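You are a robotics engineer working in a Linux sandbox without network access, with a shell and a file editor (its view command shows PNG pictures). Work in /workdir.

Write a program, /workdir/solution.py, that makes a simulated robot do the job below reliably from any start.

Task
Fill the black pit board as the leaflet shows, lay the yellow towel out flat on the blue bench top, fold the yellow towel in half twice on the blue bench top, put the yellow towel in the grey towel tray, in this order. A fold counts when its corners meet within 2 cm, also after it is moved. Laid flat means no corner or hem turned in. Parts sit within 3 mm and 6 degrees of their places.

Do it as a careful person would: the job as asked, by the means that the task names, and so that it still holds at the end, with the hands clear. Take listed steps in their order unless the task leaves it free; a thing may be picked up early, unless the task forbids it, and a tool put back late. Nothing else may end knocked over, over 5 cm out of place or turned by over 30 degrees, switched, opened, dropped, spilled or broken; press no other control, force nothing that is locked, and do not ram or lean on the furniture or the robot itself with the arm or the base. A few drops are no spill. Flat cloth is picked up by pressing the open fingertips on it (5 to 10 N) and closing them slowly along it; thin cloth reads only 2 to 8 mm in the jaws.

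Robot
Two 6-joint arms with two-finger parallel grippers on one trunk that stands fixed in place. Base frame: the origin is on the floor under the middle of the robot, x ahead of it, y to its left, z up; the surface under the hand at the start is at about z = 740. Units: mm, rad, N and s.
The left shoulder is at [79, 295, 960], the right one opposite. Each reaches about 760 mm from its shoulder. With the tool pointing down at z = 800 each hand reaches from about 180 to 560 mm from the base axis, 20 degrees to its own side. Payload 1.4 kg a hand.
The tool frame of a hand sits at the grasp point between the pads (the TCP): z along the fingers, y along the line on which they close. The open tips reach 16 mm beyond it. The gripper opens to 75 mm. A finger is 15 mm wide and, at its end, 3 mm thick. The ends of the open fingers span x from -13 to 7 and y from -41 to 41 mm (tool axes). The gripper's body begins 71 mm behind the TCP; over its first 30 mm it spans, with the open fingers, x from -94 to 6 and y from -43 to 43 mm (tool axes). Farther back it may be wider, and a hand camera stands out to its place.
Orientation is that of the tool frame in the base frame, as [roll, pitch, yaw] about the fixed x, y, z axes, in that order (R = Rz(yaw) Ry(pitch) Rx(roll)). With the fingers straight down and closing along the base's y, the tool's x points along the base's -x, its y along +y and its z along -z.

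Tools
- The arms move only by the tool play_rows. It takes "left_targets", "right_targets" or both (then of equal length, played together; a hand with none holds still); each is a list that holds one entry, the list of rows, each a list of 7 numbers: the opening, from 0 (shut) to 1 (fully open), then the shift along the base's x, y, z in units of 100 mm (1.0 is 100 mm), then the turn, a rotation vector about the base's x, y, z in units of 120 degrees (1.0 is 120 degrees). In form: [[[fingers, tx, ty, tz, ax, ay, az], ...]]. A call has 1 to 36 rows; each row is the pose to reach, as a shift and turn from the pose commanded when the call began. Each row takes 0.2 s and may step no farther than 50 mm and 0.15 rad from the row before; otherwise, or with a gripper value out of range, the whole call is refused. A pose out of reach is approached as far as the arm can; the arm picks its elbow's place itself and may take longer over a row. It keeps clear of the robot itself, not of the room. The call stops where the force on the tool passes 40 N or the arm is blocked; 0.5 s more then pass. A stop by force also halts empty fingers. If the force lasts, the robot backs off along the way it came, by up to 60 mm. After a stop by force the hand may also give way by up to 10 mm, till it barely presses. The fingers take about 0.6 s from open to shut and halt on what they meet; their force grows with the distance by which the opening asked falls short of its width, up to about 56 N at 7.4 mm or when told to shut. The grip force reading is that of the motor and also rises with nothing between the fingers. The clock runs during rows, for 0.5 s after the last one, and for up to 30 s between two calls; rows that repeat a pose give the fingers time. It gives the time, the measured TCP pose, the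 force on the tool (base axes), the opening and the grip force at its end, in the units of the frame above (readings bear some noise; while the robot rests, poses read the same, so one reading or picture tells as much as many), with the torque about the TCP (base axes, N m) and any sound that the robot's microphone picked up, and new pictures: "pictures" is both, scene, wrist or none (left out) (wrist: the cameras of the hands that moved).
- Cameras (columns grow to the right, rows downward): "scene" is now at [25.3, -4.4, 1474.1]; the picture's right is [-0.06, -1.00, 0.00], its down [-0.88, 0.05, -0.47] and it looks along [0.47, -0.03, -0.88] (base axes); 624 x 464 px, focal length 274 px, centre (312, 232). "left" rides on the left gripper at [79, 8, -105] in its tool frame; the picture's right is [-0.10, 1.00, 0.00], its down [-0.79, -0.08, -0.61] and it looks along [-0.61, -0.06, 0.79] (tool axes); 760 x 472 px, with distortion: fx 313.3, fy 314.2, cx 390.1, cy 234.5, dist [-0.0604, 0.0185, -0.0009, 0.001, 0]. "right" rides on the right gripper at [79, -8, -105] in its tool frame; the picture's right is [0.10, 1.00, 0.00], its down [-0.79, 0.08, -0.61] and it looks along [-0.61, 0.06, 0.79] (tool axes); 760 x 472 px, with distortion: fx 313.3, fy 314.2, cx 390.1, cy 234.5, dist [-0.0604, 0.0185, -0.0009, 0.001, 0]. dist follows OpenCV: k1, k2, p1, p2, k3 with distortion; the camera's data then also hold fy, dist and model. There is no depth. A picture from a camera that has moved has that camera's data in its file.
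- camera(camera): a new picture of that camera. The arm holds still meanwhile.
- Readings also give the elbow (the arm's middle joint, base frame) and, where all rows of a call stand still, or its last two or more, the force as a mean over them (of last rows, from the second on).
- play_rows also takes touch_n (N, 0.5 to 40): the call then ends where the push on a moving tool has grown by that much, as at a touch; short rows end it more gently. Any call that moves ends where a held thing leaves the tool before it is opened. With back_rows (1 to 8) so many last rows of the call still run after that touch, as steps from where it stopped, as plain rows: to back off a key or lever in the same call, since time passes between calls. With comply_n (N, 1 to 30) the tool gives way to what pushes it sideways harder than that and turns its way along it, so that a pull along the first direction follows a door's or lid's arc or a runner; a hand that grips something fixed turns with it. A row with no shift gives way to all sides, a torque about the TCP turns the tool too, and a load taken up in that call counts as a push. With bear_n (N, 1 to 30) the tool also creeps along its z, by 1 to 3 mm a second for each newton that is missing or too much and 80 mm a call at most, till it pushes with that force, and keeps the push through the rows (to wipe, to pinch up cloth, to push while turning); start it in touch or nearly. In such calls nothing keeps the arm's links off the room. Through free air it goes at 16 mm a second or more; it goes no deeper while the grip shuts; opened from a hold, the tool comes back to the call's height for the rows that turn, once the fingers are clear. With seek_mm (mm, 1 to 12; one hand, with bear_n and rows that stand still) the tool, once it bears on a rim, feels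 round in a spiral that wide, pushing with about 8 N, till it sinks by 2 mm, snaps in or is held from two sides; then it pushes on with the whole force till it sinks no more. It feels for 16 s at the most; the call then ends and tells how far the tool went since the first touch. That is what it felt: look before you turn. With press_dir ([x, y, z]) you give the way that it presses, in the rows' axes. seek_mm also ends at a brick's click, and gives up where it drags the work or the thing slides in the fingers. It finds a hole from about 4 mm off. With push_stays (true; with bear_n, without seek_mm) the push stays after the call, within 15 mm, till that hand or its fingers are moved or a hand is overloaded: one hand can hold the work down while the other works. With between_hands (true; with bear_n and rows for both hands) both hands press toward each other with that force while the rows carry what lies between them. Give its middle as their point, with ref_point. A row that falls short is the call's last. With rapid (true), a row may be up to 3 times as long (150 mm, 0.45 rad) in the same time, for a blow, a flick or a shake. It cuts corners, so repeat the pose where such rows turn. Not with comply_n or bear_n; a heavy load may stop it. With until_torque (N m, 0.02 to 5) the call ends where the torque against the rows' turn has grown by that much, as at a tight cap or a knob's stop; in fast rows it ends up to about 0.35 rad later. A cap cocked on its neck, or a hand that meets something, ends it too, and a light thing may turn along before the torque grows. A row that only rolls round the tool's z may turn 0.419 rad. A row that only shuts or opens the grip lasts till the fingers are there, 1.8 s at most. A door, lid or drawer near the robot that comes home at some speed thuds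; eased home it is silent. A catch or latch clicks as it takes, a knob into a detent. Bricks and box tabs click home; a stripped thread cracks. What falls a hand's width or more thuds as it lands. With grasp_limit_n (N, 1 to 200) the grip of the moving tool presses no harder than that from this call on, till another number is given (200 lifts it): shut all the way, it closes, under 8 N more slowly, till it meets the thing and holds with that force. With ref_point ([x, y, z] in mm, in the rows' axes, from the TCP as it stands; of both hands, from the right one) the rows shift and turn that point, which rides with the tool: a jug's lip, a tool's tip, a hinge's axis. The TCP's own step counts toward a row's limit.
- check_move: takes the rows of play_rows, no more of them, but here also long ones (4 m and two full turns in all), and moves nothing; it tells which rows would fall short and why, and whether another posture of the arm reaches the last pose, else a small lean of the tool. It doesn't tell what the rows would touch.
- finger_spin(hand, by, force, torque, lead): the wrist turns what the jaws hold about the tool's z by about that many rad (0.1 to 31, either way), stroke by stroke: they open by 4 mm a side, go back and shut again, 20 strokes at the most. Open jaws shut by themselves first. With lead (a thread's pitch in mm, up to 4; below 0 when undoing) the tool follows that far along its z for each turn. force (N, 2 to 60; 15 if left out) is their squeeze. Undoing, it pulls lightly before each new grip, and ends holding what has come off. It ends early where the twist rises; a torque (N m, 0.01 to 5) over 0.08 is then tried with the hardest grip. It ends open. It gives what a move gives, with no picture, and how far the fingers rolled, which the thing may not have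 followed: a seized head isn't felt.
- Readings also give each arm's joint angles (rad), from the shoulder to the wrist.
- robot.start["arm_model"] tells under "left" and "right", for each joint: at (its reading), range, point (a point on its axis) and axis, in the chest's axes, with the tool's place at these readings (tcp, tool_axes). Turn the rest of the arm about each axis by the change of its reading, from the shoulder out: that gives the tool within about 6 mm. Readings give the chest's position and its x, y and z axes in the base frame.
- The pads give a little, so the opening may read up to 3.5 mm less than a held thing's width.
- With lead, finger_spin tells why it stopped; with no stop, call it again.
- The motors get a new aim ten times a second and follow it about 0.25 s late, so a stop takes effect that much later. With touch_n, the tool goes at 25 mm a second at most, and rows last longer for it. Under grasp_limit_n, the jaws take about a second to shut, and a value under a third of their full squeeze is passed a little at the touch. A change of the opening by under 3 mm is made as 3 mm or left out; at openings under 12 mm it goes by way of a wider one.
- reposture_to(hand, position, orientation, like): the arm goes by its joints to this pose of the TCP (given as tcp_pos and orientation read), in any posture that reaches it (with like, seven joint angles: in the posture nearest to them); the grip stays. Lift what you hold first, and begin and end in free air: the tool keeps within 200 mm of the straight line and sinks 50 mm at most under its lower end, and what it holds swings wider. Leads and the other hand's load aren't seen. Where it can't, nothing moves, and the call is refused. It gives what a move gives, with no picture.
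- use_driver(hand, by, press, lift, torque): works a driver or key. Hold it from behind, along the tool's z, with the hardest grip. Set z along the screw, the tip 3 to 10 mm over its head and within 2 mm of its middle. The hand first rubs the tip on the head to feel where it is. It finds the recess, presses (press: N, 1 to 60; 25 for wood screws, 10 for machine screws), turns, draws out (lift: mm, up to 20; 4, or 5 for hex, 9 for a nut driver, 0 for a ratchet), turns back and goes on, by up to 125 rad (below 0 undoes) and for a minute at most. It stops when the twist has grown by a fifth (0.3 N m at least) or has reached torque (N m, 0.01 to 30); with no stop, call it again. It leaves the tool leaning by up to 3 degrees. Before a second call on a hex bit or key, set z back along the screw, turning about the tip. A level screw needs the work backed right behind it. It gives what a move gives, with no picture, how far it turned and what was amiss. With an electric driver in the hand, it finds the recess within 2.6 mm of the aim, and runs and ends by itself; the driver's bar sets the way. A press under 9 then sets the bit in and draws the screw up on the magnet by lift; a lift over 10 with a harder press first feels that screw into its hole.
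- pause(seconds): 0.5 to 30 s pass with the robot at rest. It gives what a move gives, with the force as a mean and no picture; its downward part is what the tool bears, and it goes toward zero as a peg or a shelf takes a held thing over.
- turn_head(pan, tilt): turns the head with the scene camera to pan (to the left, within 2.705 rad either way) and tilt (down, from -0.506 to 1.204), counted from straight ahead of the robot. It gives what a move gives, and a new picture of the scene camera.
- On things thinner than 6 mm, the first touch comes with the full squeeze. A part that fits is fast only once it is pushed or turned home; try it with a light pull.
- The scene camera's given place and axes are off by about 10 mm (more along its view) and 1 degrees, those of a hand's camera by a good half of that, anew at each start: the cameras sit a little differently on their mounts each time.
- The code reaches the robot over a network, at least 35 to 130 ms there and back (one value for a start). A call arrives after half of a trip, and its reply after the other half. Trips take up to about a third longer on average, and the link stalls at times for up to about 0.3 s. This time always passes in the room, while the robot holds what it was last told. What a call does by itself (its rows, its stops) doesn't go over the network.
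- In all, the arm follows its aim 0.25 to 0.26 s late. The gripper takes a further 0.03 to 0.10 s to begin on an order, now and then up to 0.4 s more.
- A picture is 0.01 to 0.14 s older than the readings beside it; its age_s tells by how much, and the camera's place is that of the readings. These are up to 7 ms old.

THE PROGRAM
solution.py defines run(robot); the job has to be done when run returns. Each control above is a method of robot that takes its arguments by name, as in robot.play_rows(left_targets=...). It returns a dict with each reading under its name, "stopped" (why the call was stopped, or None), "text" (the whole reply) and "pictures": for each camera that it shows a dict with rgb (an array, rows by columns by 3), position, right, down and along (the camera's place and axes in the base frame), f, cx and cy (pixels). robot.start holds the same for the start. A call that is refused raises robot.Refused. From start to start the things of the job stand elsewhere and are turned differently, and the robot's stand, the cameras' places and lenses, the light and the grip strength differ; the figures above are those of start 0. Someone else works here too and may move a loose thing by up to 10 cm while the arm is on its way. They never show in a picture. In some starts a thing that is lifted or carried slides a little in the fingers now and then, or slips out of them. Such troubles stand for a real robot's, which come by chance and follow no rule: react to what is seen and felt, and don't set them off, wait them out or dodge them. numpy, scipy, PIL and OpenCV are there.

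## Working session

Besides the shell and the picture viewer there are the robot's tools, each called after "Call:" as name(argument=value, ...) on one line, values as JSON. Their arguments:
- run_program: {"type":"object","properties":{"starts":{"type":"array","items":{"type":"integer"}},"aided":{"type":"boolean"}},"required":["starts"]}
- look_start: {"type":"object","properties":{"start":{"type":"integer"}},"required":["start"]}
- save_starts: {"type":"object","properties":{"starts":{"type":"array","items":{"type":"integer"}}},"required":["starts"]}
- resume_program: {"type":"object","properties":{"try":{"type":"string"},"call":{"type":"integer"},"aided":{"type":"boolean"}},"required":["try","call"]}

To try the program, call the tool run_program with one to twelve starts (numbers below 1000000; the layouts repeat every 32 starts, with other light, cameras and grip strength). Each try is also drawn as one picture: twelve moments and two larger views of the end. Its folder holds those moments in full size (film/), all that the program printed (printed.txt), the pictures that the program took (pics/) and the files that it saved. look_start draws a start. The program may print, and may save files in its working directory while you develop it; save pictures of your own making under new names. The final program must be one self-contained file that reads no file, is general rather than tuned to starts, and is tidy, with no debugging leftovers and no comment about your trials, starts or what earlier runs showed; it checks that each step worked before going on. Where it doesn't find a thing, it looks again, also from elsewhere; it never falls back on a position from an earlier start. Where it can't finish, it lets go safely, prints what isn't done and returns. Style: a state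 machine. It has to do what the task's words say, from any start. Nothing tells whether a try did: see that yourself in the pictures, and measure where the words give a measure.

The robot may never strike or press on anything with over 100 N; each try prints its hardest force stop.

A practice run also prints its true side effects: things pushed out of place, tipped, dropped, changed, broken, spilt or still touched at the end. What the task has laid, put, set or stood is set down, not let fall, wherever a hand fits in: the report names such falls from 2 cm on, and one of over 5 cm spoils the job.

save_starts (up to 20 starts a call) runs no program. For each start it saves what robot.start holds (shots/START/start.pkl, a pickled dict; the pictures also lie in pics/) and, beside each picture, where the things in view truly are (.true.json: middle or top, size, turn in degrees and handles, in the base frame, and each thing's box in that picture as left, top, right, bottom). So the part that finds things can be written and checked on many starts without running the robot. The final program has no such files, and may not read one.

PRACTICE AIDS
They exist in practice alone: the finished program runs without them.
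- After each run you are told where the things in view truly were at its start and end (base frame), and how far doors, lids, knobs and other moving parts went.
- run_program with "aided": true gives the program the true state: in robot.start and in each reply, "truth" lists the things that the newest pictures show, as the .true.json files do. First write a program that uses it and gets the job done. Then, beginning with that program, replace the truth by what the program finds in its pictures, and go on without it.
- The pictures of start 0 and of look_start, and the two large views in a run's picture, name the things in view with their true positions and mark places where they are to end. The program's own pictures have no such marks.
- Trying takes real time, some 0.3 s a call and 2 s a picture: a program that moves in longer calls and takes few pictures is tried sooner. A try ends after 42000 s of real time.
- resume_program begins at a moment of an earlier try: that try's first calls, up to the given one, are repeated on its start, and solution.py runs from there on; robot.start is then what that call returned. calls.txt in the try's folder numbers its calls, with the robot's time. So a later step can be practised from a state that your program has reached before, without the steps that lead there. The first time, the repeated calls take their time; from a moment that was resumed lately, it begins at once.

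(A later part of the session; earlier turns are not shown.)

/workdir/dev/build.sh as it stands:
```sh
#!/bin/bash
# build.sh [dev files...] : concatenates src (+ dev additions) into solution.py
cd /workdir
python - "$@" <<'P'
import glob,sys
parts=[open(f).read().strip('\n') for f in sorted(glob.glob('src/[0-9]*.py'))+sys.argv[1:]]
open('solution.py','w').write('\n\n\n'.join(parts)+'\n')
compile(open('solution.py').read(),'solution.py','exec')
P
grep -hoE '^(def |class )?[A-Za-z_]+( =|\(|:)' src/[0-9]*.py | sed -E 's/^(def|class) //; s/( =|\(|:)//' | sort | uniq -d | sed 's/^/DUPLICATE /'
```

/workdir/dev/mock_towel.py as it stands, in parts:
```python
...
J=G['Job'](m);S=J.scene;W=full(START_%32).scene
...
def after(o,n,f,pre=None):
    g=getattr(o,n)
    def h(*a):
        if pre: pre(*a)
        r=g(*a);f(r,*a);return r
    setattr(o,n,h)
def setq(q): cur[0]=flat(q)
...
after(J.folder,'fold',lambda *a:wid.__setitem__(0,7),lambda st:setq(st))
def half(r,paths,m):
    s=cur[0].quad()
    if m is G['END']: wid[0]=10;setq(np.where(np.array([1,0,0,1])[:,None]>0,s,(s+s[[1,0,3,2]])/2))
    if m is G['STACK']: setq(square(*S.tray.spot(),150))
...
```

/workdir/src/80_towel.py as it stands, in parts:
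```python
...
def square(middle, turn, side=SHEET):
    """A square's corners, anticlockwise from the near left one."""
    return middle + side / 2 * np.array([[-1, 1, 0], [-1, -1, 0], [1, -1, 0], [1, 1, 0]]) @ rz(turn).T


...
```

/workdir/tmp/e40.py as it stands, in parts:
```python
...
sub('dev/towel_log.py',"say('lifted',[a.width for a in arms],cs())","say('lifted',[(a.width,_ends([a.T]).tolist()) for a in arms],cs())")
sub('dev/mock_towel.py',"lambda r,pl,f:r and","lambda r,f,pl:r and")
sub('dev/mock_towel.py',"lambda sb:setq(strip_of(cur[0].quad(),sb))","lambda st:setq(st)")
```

```bash
cd /workdir; cat src/80_towel.py
```

```text
# ---------------------------------------------------------------- handling the towel

CORNER = Manner(openings=(44, 8), rolls=(9, 9), lean=22, bite=(EMPTY, 11), release=30, free=True)
TIP = CORNER._replace(bite=(EMPTY, 22), release=36)
HEM = Manner(openings=(44, 8), rolls=(9, 9), lean=12, bite=(EMPTY, 6.8), release=26)
END = Manner(openings=(44, 8), rolls=(9, 9), lean=25, bite=(3.2, 12), release=26)
STACK = Manner(openings=(56, 16), rolls=(15, 32), lean=15, bite=(6.5, 20), release=34)
WALL = Manner(openings=(36, 36), rolls=(0, 0), lean=10, bite=(0.8, 8), release=24)

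# Paths of the fingertips on which hanging cloth is laid without tucking under, as (distance, height): the distance
# counts from where the held hem is to lie, towards the rest of the cloth.
DRAWING_OUT = ((365, 298), (312, 272), (222, 200), (112, 95), (50, 32), (28, 14))
REVERSING = ((-5, 298), (12, 268), (72, 252), (125, 203), (190, 115), (240, 50), (255, 18))
FOLD_LAYING = ((-45, 298), (-28, 268), (30, 252), (82, 202), (125, 138), (100, 100), (56, 62), (35, 26), (33, 16))
FOLD_ROLL = -27
USUAL_FACING = rad(-150)
INSET = 15
RUN_UP = 60  # the bench that a hanging hem needs before the line on which it is to lie

# Where the upper corners go in the first fold, from the lower ones (ahead, left). They are set aside because they
# become the inner layer, which has the shorter way round the second fold.
CORNER_OFFSETS = np.array([[-3.0, 5.5, 0], [-14.0, 5.5, 0]])
DRAWING_HEIGHT = 52
DRAWING_ROLLS = (32, 16, 0, 0, 0, 0, 0, 0)

Place = collections.namedtuple("Place", "cost middle turn")


def square(middle, turn, side=SHEET):
    """A square's corners, anticlockwise from the near left one."""
    return middle + side / 2 * np.array([[-1, 1, 0], [-1, -1, 0], [1, -1, 0], [1, 1, 0]]) @ rz(turn).T


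def strip_of(sheet, setback, sidestep):
    """The corners of the strip that a sheet gives, when its hems come to lie so far behind and beside the near one."""
    left = unit(sheet[0] - sheet[1])
    ahead = np.cross(left, UP)
    hems = (sheet[0] + sheet[1]) / 2 + setback * ahead + sidestep * left
    return hems + SHEET / 2 * np.array([left, -left, ahead - left, ahead + left])


def curve(*controls):
    """Points along a cubic Bezier curve, and its bearing at each."""
    t = np.array([0, 0.1, 0.25, 0.4, 0.55, 0.7, 0.82, 0.92, 1])[:, None]
    a, b, c, d = controls
    first, second = ((1 - t) ** 2 * p + 2 * t * (1 - t) * q + t**2 * r for p, q, r in ((a, b, c), (b, c, d)))
    return first + t * (second - first), np.array([bearing(way) for way in second - first])


def is_flat(towel, slack=0):
    sides = norm(sides_of(towel.quad()), axis=1)
    return towel.area > SHEET * (SHEET - 5 - slack) and towel.flaw() < 12 and abs(sides - SHEET).max() < 10 + slack


def is_strip(towel):
    sides = norm(sides_of(towel.quad()), axis=1) - np.array([1, 0.5, 1, 0.5]) * SHEET
    return 0.48 < towel.area / SHEET**2 < 0.54 and towel.flaw() < 18 and abs(sides).max() < 16


def is_stack(towel, slack=0):
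    sides = norm(sides_of(towel.quad()), axis=1)
    fills = 0.23 < towel.area / SHEET**2 < 0.31 + slack / 500
    return fills and towel.flaw() < 16 + slack and abs(sides - 154).max() < 19 + slack


def lies_in(tray, towel):
    return (abs(apply(inv(tray.T), towel.rim)[:, :2]) < [122, 117]).all()


class Folder:
    """Plans the two folds and the way into the tray.

    The first fold leaves a strip with its open side towards the robot. The second carries the strip's right end over
    to the left one, so that the stack's closed nose faces the tray.
    """

    def __init__(self, stroker):
        self.stroker, self.scene, self.arms = stroker, stroker.scene, stroker.arms

    def first_fold(self, hem, goal):
        """The Route for letting the sheet hang by the ends of its near hem, and laying it down double up to a goal."""
        left = unit(hem[0] - hem[1])
        ahead, strokes = np.cross(left, UP), {}
        for hand, corner, end in zip(("left", "right"), hem, goal):
            inset = -INSET * SIDE[hand] * left
            stops = scoop(corner + inset, -ahead, HEM)
            points = [stops[1].point + s * ahead + UP * z for s, z in ((30, 110), (40, 220))]
            points += [end + inset + s * ahead + UP * z for s, z in FOLD_LAYING]
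            strokes[self.arms[hand]] = [(0, stops + [Stop(point, stops[0].heading, rad(FOLD_ROLL)) for point in points])]
        return self.stroker.plan(strokes, HEM)

    def see_corners(self, towel, guesses):
        """The ends of the towel's near hem, if they lie square and a hem's length apart; else None."""
        ends = [towel and towel.corner(guess, bearing(guesses[0] - guesses[1])) for guess in guesses]
        found = all(end is not None for end in ends) and -20 < norm(ends[0] - ends[1]) - SHEET < 10
        return np.array(ends) if found else None

    def fold(self, strip):
        """Make the first fold. Once its lower half lies, the head sees where the held corners have to go."""
        stroker, sheet = self.stroker, self.scene.towel.quad()
        hem, goal = self.see_corners(self.scene.towel, sheet[:2]), strip[:2]
        paths = stroker.pinch(self.first_fold(sheet[:2] if hem is None else hem, goal), HEM)
        for attempt in range(3):
            stroker.carry(part_of(paths, 2 if attempt else 0, 3), 0.6, rest=2)
            stroker.carry(part_of(paths, 3, 7), 0.5)
            lower = self.see_corners(Patch.seen(stroker.rig.head_view(), *self.scene.bounds()), goal)
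            if lower is not None:
                shifts = lower - goal + CORNER_OFFSETS @ rz(bearing(lower[0] - lower[1]) - math.pi / 2).T
                closing = {arm: [shifted(T, d) for T in paths[arm][7:]] for arm, d in zip(paths, shifts)}
                return stroker.lay(closing, HEM)
        raise Trouble("the towel's lower half does not lie straight")

    def second_fold(self, strip):
        """The Route for carrying the strip's right end over onto the left one, after drawing it aside if need be."""
        lead, other = (strip[1] + strip[2]) / 2, (strip[0] + strip[3]) / 2
        along, choices = unit(other - lead), []
        taking = scoop(lead, -along, END)
        start, goal = at_height(taking[1].point, BENCH), other - 40 * along + 3.5 * unit(strip[0] - strip[3])
        for roll, draw in ((55, 0), (45, 0), (35, 0), (45, 50), (35, 50), (35, 100), (35, 150)):
            stops = [Stop(start - draw * along + UP * 22, taking[0].heading, taking[1].roll)] * (draw > 0)
            for angle in np.radians([35, 70, 110, 145, 180]):
                point = start + (goal - start) * (1 - math.cos(angle)) / 2 - draw * along
                height = 7 + 100 * math.sin(angle) + 4.5 * angle
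                stops.append(Stop(point + UP * height, taking[0].heading, min(rad(roll), 0.4 * angle)))
            choices.append(((55 - roll) / 5 + draw / 15, taking + stops))
        return self.stroker.solo(choices, END)

    def stowing(self, stack):
        """The Route for taking the stack by its nose and drawing it over the rim into the tray.

        The stack trails and never hangs, and the upright hand leaves its upper layers slack: so they do not shift.
        """
        outward, start = unit(np.cross(sides_of(stack)[1], UP)), stack.mean(0)
        taking = scoop((stack[1] + stack[2]) / 2, outward, STACK)
        (tips, heading, _), (middle, turn), choices = taking[1], self.scene.tray.spot(), []
        lead, direct = (tips - start) @ outward, bearing(middle - start)
        for quarter, askew, steering in itertools.product((-1, 0, 1), (0, -10, 10, -20, 20), (1, 0.6, 0.2)):
            swing = wrap(turn - direct, math.pi / 2) + quarter * math.pi / 2 + rad(askew)
            final, ease = level(direct + swing), norm(middle - start) / 3
            track, bearings = curve(start, start + ease * outward, middle - ease * final, middle + 5 * final)
            turns = wrap(bearings - bearing(outward))
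            turns += (1 - steering) * (np.linspace(0, turns[-1], len(turns)) - turns)
            heights = np.r_[0, np.full(len(turns) - 3, DRAWING_HEIGHT), 40, 20]
            points = track + lead * np.array([level(way) for way in bearings]) + np.outer(heights, UP)
            stops = taking + list(map(Stop, points[1:], heading + turns[1:], -np.radians(DRAWING_ROLLS)))
            if abs(swing) < rad(70):
                choices.append((abs(swing) * 1.5 + abs(askew) / 15 + 1.5 * (1 - steering), stops))
        return self.stroker.solo(choices, STACK)

    def finishing(self, strip):
        """What the second fold and the way into the tray cost together."""
        fold, middles = self.second_fold(strip), (strip + strip[[1, 0, 3, 2]]) / 2
        stack = np.array([strip[0], middles[1], middles[2], strip[3]])
        with self.scene.tray.supposed(shifted(self.scene.tray.T, self.scene.way_home())):
            stow = fold and self.stowing(stack)
        return 3 * fold.cost + stow.cost if stow else math.inf

    def scheme(self, sheet):
        """The best (cost, strip) for folding a sheet that lies flat, or None."""
        ground, choices = Ground(self.scene, self.scene.things(self.scene.heap)), []
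        nearest = self.scene.bounds()[0][0] + RUN_UP
        for setback, sidestep in itertools.product(range(0, 149, 24), range(-120, 121, 40)):
            strip = strip_of(sheet, setback, sidestep)
            room = ground.room(strip.mean(0), bearing(strip[0] - strip[1]), SHEET, SHEET / 2)
            remoteness = abs(strip[:2, 0].mean() - max(335, nearest + 10))
            if remoteness < 65 and strip[:2, 0].min() > nearest and (room > 20 or not sidestep):
                choices.append((remoteness / 50 + abs(sidestep) / 120, strip))

        def effort(choice):
            later = self.finishing(choice[1])
            first = later < math.inf and self.first_fold(sheet[:2], choice[1][:2])
            return (first.cost + later) / 3 if first else math.inf

        return least_costly(choices, effort)


class Spreader:
    """Makes room for the towel and lays it out flat."""

    def __init__(self, folder):
        self.folder, self.stroker, self.scene, self.arms = folder, folder.stroker, folder.scene, folder.arms
        self.mover, self.rig = self.stroker.mover, self.stroker.rig

    def places(self, count):
        """Some places with room for the spread towel, the best first."""
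        ground, found, distinct = Ground(self.scene, self.scene.things(self.scene.heap)), [], []
        middles = np.array([[x, y, BENCH] for x in range(375, 520, 10) for y in range(-300, 301, 10)], float)
        for turn in np.radians(range(-30, 31, 10)):
            room = ground.room(middles, turn, SHEET, SHEET)
            runway = ground.room(middles + 50 * level(turn), turn, SHEET, SHEET)
            costs = abs(middles - [435, 0, BENCH]) @ [0.01, 0.006, 0] + abs(turn) * 2
            costs += np.maximum(0, 35 - room) / 10 + np.maximum(0, 10 - runway) / 40
            found += [Place(cost, middle, turn) for cost, middle in zip(costs[room > 14], middles[room > 14])]
        for place in sorted(found, key=lambda place: place.cost):
            unlike = (norm(place.middle - other.middle) + 100 * abs(place.turn - other.turn) for other in distinct)
            if len(distinct) < count and all(difference > 35 for difference in unlike):
                distinct.append(place)
        return distinct

    def make_room(self):
        """The best place for the spread towel, and the shift by which the tray has to make way for that."""
        tray, choices, rated = self.scene.tray, [], []
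        others = Ground(self.scene, self.scene.things(tray))
        for shift in [np.array([x, y, 0.0]) for x in (0, 30, 60, -60, -120) for y in range(0, -181, -30)]:
            with tray.supposed(shifted(tray.T, shift)):
                if not shift.any() or others.room(*tray.spot(), 226, 216) > 0:
                    effort = 2.5 * shift.any() + abs(shift) @ [0.02, 0.008, 0]
                    choices += [(place.cost + effort, place, shift) for place in self.places(2 if shift.any() else 6)]
        for cost, place, shift in sorted(choices, key=lambda choice: choice[0]):
            if len(rated) < 10 and all(cost < total for total, *_ in rated) and (not shift.any() or self.tray_slide(shift)):
                with tray.supposed(shifted(tray.T, shift)):
                    scheme = self.folder.scheme(square(place.middle, place.turn))
                rated += [(cost + scheme[0] / 2, place, shift)] if scheme else []
        if not rated:
            raise Trouble("there is no room to spread the towel")
        return cheapest(rated)[1:]

    def is_free(self, place):
        return Ground(self.scene, self.scene.things(self.scene.heap)).room(place.middle, place.turn, SHEET, SHEET) > 8

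    def make_way(self, stack):
        """The shift of the tray after which the stack can be drawn in, if possible its way home; or None."""
        tray, home = self.scene.tray, self.scene.way_home()
        others = Ground(self.scene, self.scene.things(tray))
        nearer = [np.array([x, y, 0.0]) for x in (0, -40, -80, -120) for y in (0, 40, -40, 80)]
        for shift in [home] * int(norm(home) > 20) + sorted(nearer, key=norm):
            with tray.supposed(shifted(tray.T, shift)):
                suits = (not shift.any() or others.room(*tray.spot(), 226, 216) > 0) and self.folder.stowing(stack)
            if suits and (not shift.any() or self.tray_slide(shift)):
                return shift
        return None

    def tray_slide(self, shift):
        """The Route for sliding the tray by one of its walls, or None."""
        (middle, turn), choices = self.scene.tray.spot(), []
        for k, half in enumerate((111.5, 106.5, 111.5, 106.5)):
            outward = turn + k * math.pi / 2
            point = middle + half * level(outward) + UP * 9
            choices.append((0, [Stop(point + share * shift, outward + math.pi / 2) for share in (0, 0, 0.5, 1)]))
        return self.stroker.solo(choices, WALL, (self.scene.tray,))

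    def slide_tray(self, shift):
        """Take the tray by a wall and slide it over the bench."""
        route = self.tray_slide(shift)
        if not route:
            raise Trouble("the tray is out of reach")
        ((arm, path),) = route.paths.items()
        arm.opening = WALL.openings[0]
        self.mover.travel(arm, shifted(path[0], UP * 45), margin=20)
        for height in (22, 6, 0):
            self.rig.settle({arm: shifted(path[0], UP * height)}, tries=1, speed=0.3)
        self.stroker.pinching = route.paths
        self.rig.grip({arm: 0})
        if arm.width > WALL.bite[0]:
            self.scene.tray_touched = True
            self.rig.straight({arm: shifted(arm.true(arm.aim), shift)}, 0.25, rest=1)
        self.stroker.release(WALL.release)

    def holds(self, k, natural=0):
        """Ways of scooping up a tip of the rim, as (cost, two stops); the natural one is square to a hem."""
        tip, inward, holds = self.scene.towel.rim[k], self.scene.towel.inward(k), []
        for angle in (-45, -22, 0, 22, 45):
            outward = rz(rad(angle)) @ -inward
            stops = scoop(tip + 19 * inward + 14 / math.cos(rad(45 - abs(angle))) * outward, outward, CORNER)
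            on_bench = (stops[0].point + 24 * outward)[0] > self.scene.bounds()[0][0]
            if on_bench and self.scene.towel.depth(stops[1].point) > 4:
                holds.append((abs(angle - natural) / 22, stops))
        return holds

    def laying_points(self, laying, place):
        """Where a path for laying the towel runs at a place; farther off if the cloth would hang past the edge."""
        points = np.array([place.middle + (s - SHEET / 2) * level(place.turn) + UP * z for s, z in laying])
        spare = points[0, 0] - SHEET / 2 * abs(math.sin(place.turn)) - self.scene.bounds()[0][0]
        return points + [max(0, 25 - spare), 0, 0]

    def spreading(self, first, last, hands, laying, place):
        """The Route for taking the ends of a hem with these hands, letting the towel hang and laying it down."""
        towel, ahead, strokes = self.scene.towel, level(place.turn), {}
        laying = self.laying_points(laying, place)
        halfway = at_height((towel.rim[first] + towel.rim[last] + 2 * laying[0]) / 4, BENCH + 230)
        for hand, k, other, sense in zip(hands, (first, last), (last, first), (1, -1)):
            chord, hem = towel.rim[other] - towel.rim[k], bearing(towel.inward(k)) - sense * math.pi / 4
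            across = level(place.turn - SIDE[hand] * math.pi / 2)
            swing = wrap(bearing(across) - bearing(chord))
            if abs(swing) > rad(125):
                return None
            spin, strokes[self.arms[hand]] = swing + wrap(bearing(chord) - hem), []
            for cost, stops in self.holds(k, 45 * sense):
                (point, heading, _), final = stops[1], stops[1].heading + spin
                half, roll = SHEET / 2 - 2 - (point - towel.rim[k]) @ level(hem), level(final + math.pi / 2) @ ahead / 3
                slack = (SHEET - norm(chord)) / 4 + 8
                stops += [Stop(point + UP * 110, heading)]
                stops += [Stop(halfway - (half - slack) * rz(-swing / 2) @ across, final - spin / 2, roll / 2)]
                stops += [Stop(middle - half * across, final, roll) for middle in laying]
                strokes[self.arms[hand]].append((cost + abs(swing) / 2, stops))
        return self.stroker.plan(strokes, CORNER)

    def spread(self, laying, place):
        """Lay the towel out by two corners of a hem; tells whether any were within reach."""
        hems = self.scene.towel.hems(USUAL_FACING)
        for _, a, b in [hem for hem in hems[:4] if hem[0] < hems[0][0] + 1.5]:
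            route = cheapest(self.spreading(a, b, hands, laying, place) for hands in itertools.permutations(SIDE))
            if route:
                paths = self.stroker.pinch(route, CORNER)
                self.stroker.carry(part_of(paths, 0, 3), 0.6, rest=2)
                self.stroker.carry(part_of(paths, 3), 0.5)
                self.stroker.release(CORNER.release)
                return True
        return False

    def shake_out(self, place):
        """Let the towel hang by its far right tip and lay it down turned across, so that its layers part."""
        towel, choices = self.scene.towel, []
        for k, spin in itertools.product(towel.tips(), np.radians([-75, 75])):
            for cost, stops in self.holds(k):
                point, heading, _ = stops[1]
                stops += [Stop(point + UP * 110, heading)]
                stops += [Stop(middle, heading + spin) for middle in self.laying_points(DRAWING_OUT, place)]
                choices.append((cost + (point - towel.middle) @ [-0.04, 0.02, 0], stops))
        self.stroker.trail(self.stroker.solo(choices, TIP), TIP)

    def drag(self, pulls):
        """Pull the towel in the best of some ways, each given as (cost, index on the rim, point to pull it to)."""
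        towel, choices = self.scene.towel, []
        for cost, k, goal in pulls:
            pull = unit(goal - towel.rim[k])
            spin = np.clip(wrap(bearing(-pull) - bearing(towel.inward(k))), -1, 1) * (towel.depth(goal) < 0)
            for extra, stops in self.holds(k):
                start, heading, _ = stops[1]
                points = [start + UP * 45, (start + goal) / 2 + UP * 55, goal - 35 * pull + UP * 22, goal + UP * 14]
                stops += [Stop(point, heading + share * spin) for point, share in zip(points, (0, 0.6, 1, 1))]
                choices.append((cost + extra, stops))
        self.stroker.trail(self.stroker.solo(choices, CORNER), CORNER)

    def uncover(self, part, attempt):
        """Turn the towel's rim back from a part; if the part has not been seen, from each side in turn."""
        towel = self.scene.towel
        if not towel:
            raise Trouble(f"the {part.name} is nowhere to be seen")
        spot = towel.middle + 150 * level(attempt * rad(170)) if part.T is None else part.spot()[0]
        aside = 100 * unit(towel.middle - spot) + UP * 22
        distances = norm(towel.rim - spot, axis=1)
        self.drag([(distances[k] / 12, k, towel.rim[k] + aside) for k in np.argsort(distances)[:80:4]])

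    def draw_near(self, place):
        """Pull the towel by a hem's nearer end to the near side of its place."""
        towel = self.scene.towel
        ends = [min(hem[1:], key=lambda k: towel.rim[k, 0]) for hem in towel.hems(USUAL_FACING)[:1]]
        tips = [(norm(towel.rim[k] - place.middle + [150, 0, 0]) / 50 + 8 * (k not in ends), k) for k in towel.tips()]
        goals = [((70 - y) / 80, place.middle + rz(place.turn) @ [-115, y, 0]) for y in (70, 30, -10)]
        self.drag([(cost + surcharge, k, goal) for (cost, k), (surcharge, goal) in itertools.product(tips, goals)])
```

```bash
cd /workdir; python - <<'P'
s=open('dev/mock_towel.py').read()
s=s.replace("def half(r,paths,m):","after(J.spreader,'shake_out',lambda r,pl:(wid.__setitem__(0,4),setq(square(*pl[1:],270))))\ndef half(r,paths,m):")
open('dev/mock_towel.py','w').write(s)
P
cd tmp/m; rm -f *.txt; (timeout 550 python /workdir/dev/mock_towel.py 476 2>&1 | cut -c1-170 | tail -10); ls | head; cat /workdir/dev/hook.py | head -50
```

```text
Setback: a pinch has not taken the layers it should.
Setback: a pinch has not taken the layers it should.
Setback: a pinch has not taken the layers it should.
Setback: a pinch has not taken the layers it should.
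The board is filled, and the folded towel lies in the tray.
import pickle, time, traceback, os
np.set_printoptions(precision=1, suppress=True, linewidth=200)
_t0=time.time();_LOG=[];_NOW=[0.0];_TRUTH={};_LAST=[None]
def say(*a):
    with open('log.txt','a') as f: f.write(' '.join(map(str,('%4.0f %5.1f #%d'%(time.time()-_t0,_NOW[0],len(_LOG)),*a)))+'\n')
_call=Rig.call
def _logged(self,control,**k):
    r=_call(self,control,**k);_NOW[0]=r.get('time',_NOW[0])
    for t in r.get('truth',[]): _TRUTH.setdefault(t['name'],[]).append(t)
    _LOG.append(1);_LAST[0]=r
    with open('log.pkl','ab') as f: pickle.dump((control,k,r,{h:dict(T=a.T,aim=a.aim,mount=a.mount,width=a.width,hold=a.hold) for h,a in self.arms.items()}),f)
    if r.get('stopped'): say('  stop:',r['stopped'])
    if 'leant' in r.get('text',''): say('  LEANT:',[l for l in r['text'].split('\n') if 'leant' in l])
    return r
Rig.call=_logged
```

```bash
cd /workdir; grep -n chdir dev/mock.py; f=$(ls -t $(find . -name log.txt -mmin -10) | head -1); echo $f; cut -c1-150 $f | tail -60
```

```text
57:d=f'/workdir/tmp/mock_start{START_}';os.system(f'rm -rf {d};mkdir -p {d}');m=Mock(START_);os.chdir(d)
./tmp/mock_start476/log.txt
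  25 170.9 #103 >lay_out area 0.500 sides [296 148 296 148] flaw 1 q01 [[324,-57],[376,-349]]
  26 178.9 #106 displacement ('l', array([ 25., -25.]), 0.16)
  26 178.9 #107 displacement ('r', array([25., 25.]), 0.16)
  26 185.6 #112 shut CORNER [('l', [359, -73], '-83/15/9', '-80/15/4', 'miss', [0, 0, -3], [-8, 9, -6], 4), ('r', [405, -335], '-81/25/9', '-80/25/19'
  26 187.1 #113 lifted [(4, [358, -73, 38]), (4, [405, -335, 38])] 
  27 192.2 #117 carry ([('l', [613, -27, 301], array([ 0., -0., -0.]), 4), ('r', [662, -289, 300], array([ 0., -0., -0.]), 4)], '')
  27 197.9 #119 carry ([('l', [285, -86, 16], array([-0.,  0., -0.]), 4), ('r', [330, -347, 17], array([-0.,  0., -0.]), 4)], '')
  27 197.9 #119 letgo [('l', [285, -86, 16], 4), ('r', [330, -347, 17], 4)] 
  29 206.0 #122 >fold area 1.000 sides [296 296 296 296] flaw 2 q01 [[254,-70],[305,-361]]
  31 206.0 #122 see_corners ([[254.0, -70.0], [305.0, -361.0]], 'guess', [[254.0, -70.0], [305.0, -361.0]])
  32 214.0 #125 displacement ('l', array([ 25., -25.]), 0.16)
  32 214.0 #126 displacement ('r', array([25., 25.]), 0.16)
  32 220.7 #131 shut HEM [('l', [288, -85], '-80/15/9', '-80/15/27', 'miss', [0, 0, -3], [-6, 10, -6], 4), ('r', [334, -347], '-80/25/9', '-80/25/27',
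  32 222.2 #132 lifted [(4, [288, -85, 38]), (4, [333, -347, 38])] 
  33 225.9 #136 carry ([('l', [283, -86, 299], array([ 0., -0., -0.]), 4), ('r', [329, -348, 300], array([ 0., -0., -0.]), 4)], '')
  33 229.0 #138 carry ([('l', [450, -57, 139], array([-0.,  0., -0.]), 4), ('r', [496, -318, 140], array([-0., -0., -0.]), 4)], '')
  34 229.0 #139 see_corners ([[324.0, -57.0], [376.0, -349.0]], 'guess', [[324.0, -57.0], [376.0, -349.0]])
  34 231.9 #141 carry ([('l', [356, -68, 17], array([-0.,  0., -0.]), 4), ('r', [391, -331, 18], array([-0.,  0., -0.]), 4)], '')
  34 231.9 #141 letgo [('l', [356, -68, 17], 4), ('r', [391, -331, 18], 4)] 
  34 240.0 #144 >fold_again area 0.500 sides [296 148 296 148] flaw 1 q01 [[324,-57],[376,-349]]
  34 240.0 #144 SPOIL
  37 243.7 #146 displacement ('r', array([-25.,  25.]), 0.19)
  37 250.4 #151 shut TIP [('r', [509, -294], '7/25/9', '82/25/0', 'miss', [0, 0, -4], [-13, 0, -7], 7)] was 
  37 251.9 #152 lifted [(7, [508, -294, 38])] 
  37 263.3 #156 carry ([('r', [308, -205, 17], array([-0., -0., -0.]), 7)], '')
  37 263.3 #156 letgo [('r', [308, -205, 17], 7)] 
  37 266.7 #158 shake_out 
  37 270.4 #159 >lay_out area 0.832 sides [270 270 270 270] flaw 2 q01 [[269,-80],[315,-346]]
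  38 278.8 #162 displacement ('l', array([ 25., -25.]), 0.16)
  39 278.8 #163 displacement ('r', array([25., 25.]), 0.17)
  39 285.5 #168 shut CORNER [('l', [303, -95], '-79/25/9', '-80/25/4', 'miss', [0, 0, -4], [-8, 13, -7], 4), ('r', [345, -333], '-81/25/9', '-80/25/19
  39 287.0 #169 lifted [(4, [303, -94, 38]), (4, [345, -333, 38])] 
  40 292.1 #173 carry ([('l', [613, -25, 303], array([ 0., -0., -0.]), 4), ('r', [661, -289, 300], array([ 0.,  0., -0.]), 4)], '')
  40 297.8 #175 carry ([('l', [285, -86, 17], array([-0.,  0., -0.]), 4), ('r', [330, -347, 17], array([-0.,  0., -0.]), 4)], '')
  40 297.8 #175 letgo [('l', [285, -86, 17], 4), ('r', [330, -347, 17], 4)] 
  42 305.1 #178 >fold area 1.000 sides [296 296 296 296] flaw 2 q01 [[254,-70],[305,-361]]
  44 305.1 #178 see_corners ([[254.0, -70.0], [305.0, -361.0]], 'guess', [[254.0, -70.0], [305.0, -361.0]])
  44 313.1 #181 displacement ('l', array([ 25., -25.]), 0.16)
  45 313.1 #182 displacement ('r', array([25., 25.]), 0.16)
  45 319.8 #187 shut HEM [('l', [288, -85], '-80/15/9', '-80/15/27', 'miss', [0, 0, -3], [-6, 10, -6], 4), ('r', [334, -347], '-80/25/9', '-80/25/27',
  45 321.3 #188 lifted [(4, [288, -85, 38]), (4, [333, -347, 38])] 
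  45 325.0 #192 carry ([('l', [283, -86, 299], array([ 0., -0., -0.]), 4), ('r', [329, -348, 300], array([ 0., -0., -0.]), 4)], '')
  46 328.1 #194 carry ([('l', [450, -57, 139], array([-0.,  0., -0.]), 4), ('r', [496, -318, 140], array([-0., -0., -0.]), 4)], '')
  46 328.1 #195 see_corners ([[324.0, -57.0], [376.0, -349.0]], 'guess', [[324.0, -57.0], [376.0, -349.0]])
  46 331.0 #197 carry ([('l', [356, -68, 17], array([-0.,  0., -0.]), 4), ('r', [391, -331, 18], array([-0.,  0., -0.]), 4)], '')
  46 331.0 #197 letgo [('l', [356, -68, 17], 4), ('r', [391, -331, 18], 4)] 
  46 339.1 #200 >fold_again area 0.500 sides [296 148 296 148] flaw 1 q01 [[324,-57],[376,-349]]
  47 342.8 #202 displacement ('r', array([-25.,  25.]), 0.34)
  47 349.5 #207 shut END [('r', [449, -305], '10/35/9', '10/35/-55', 'miss', [0, 0, -5], [-14, 0, -8], 7)] was 
  47 351.0 #208 lifted [(7, [448, -305, 38])] 
  47 356.5 #211 carry ([('r', [406, -81, 23], array([-0., -0., -0.]), 7)], '')
  47 356.5 #211 letgo [('r', [406, -81, 23], 7)] 
  47 363.6 #214 >stow area 0.250 sides [148 148 148 148] flaw 1 q01 [[324,-57],[350,-203]]
  48 367.3 #216 displacement ('r', array([ 25., -25.]), 0.34)
  48 374.0 #221 shut STACK [('r', [422, -152], '10/25/15', '15/25/0', 'miss', [0, 0, -8], [-12, -5, -11], 10)] was 
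  48 375.5 #222 lifted [(10, [422, -152, 38])] 
  48 381.8 #225 carry ([('r', [555, -514, 23], array([-0.,  0., -0.]), 10)], '')
  48 381.8 #225 letgo [('r', [555, -514, 23], 10)] 
  49 388.7 #228 >put_tray_back area 0.257 sides [150 150 150 150] flaw 1 q01 [[447,-424],[486,-569]]
  49 389.6 #229 PRINT The board is filled, and the folded towel lies in the tray. 
```

```bash
cd /workdir; grep -n -B3 "Setback" tmp/mock_start476/log.txt | cut -c1-190 | head -24; dev/build.sh dev/hook.py dev/common.py dev/towel_log.py dev/short.py; cp -r src src_041
```

```text
15-  13  56.8 #30 lifted [(4, [288, -85, 38]), (11, [334, -347, 38])] 
16-  14  56.8 #32 letgo [('l', [288, -85, 38], 4), ('r', [334, -347, 38], 11)] 
17-  14  60.2 #34 pinch TROUBLE a pinch has not taken the layers it should
18:  14  60.2 #34 PRINT Setback: a pinch has not taken the layers it should. 
--
24-  15  81.2 #46 lifted [(4, [358, -73, 38]), (12, [405, -335, 38])] 
25-  15  81.2 #48 letgo [('l', [358, -73, 38], 4), ('r', [405, -335, 38], 12)] 
26-  15  84.6 #50 pinch TROUBLE a pinch has not taken the layers it should
27:  15  84.6 #50 PRINT Setback: a pinch has not taken the layers it should. 
--
33-  16 105.6 #62 lifted [(4, [358, -73, 38]), (12, [405, -335, 38])] 
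34-  17 105.6 #64 letgo [('l', [358, -73, 38], 4), ('r', [405, -335, 38], 12)] 
35-  17 109.0 #66 pinch TROUBLE a pinch has not taken the layers it should
36:  17 109.0 #66 PRINT Setback: a pinch has not taken the layers it should. 
--
51-  24 162.7 #97 lifted [(4, [288, -85, 38]), (11, [334, -347, 38])] 
52-  25 162.7 #99 letgo [('l', [288, -85, 38], 4), ('r', [334, -347, 38], 11)] 
53-  25 166.1 #101 pinch TROUBLE a pinch has not taken the layers it should
54:  25 166.1 #101 PRINT Setback: a pinch has not taken the layers it should. 
```

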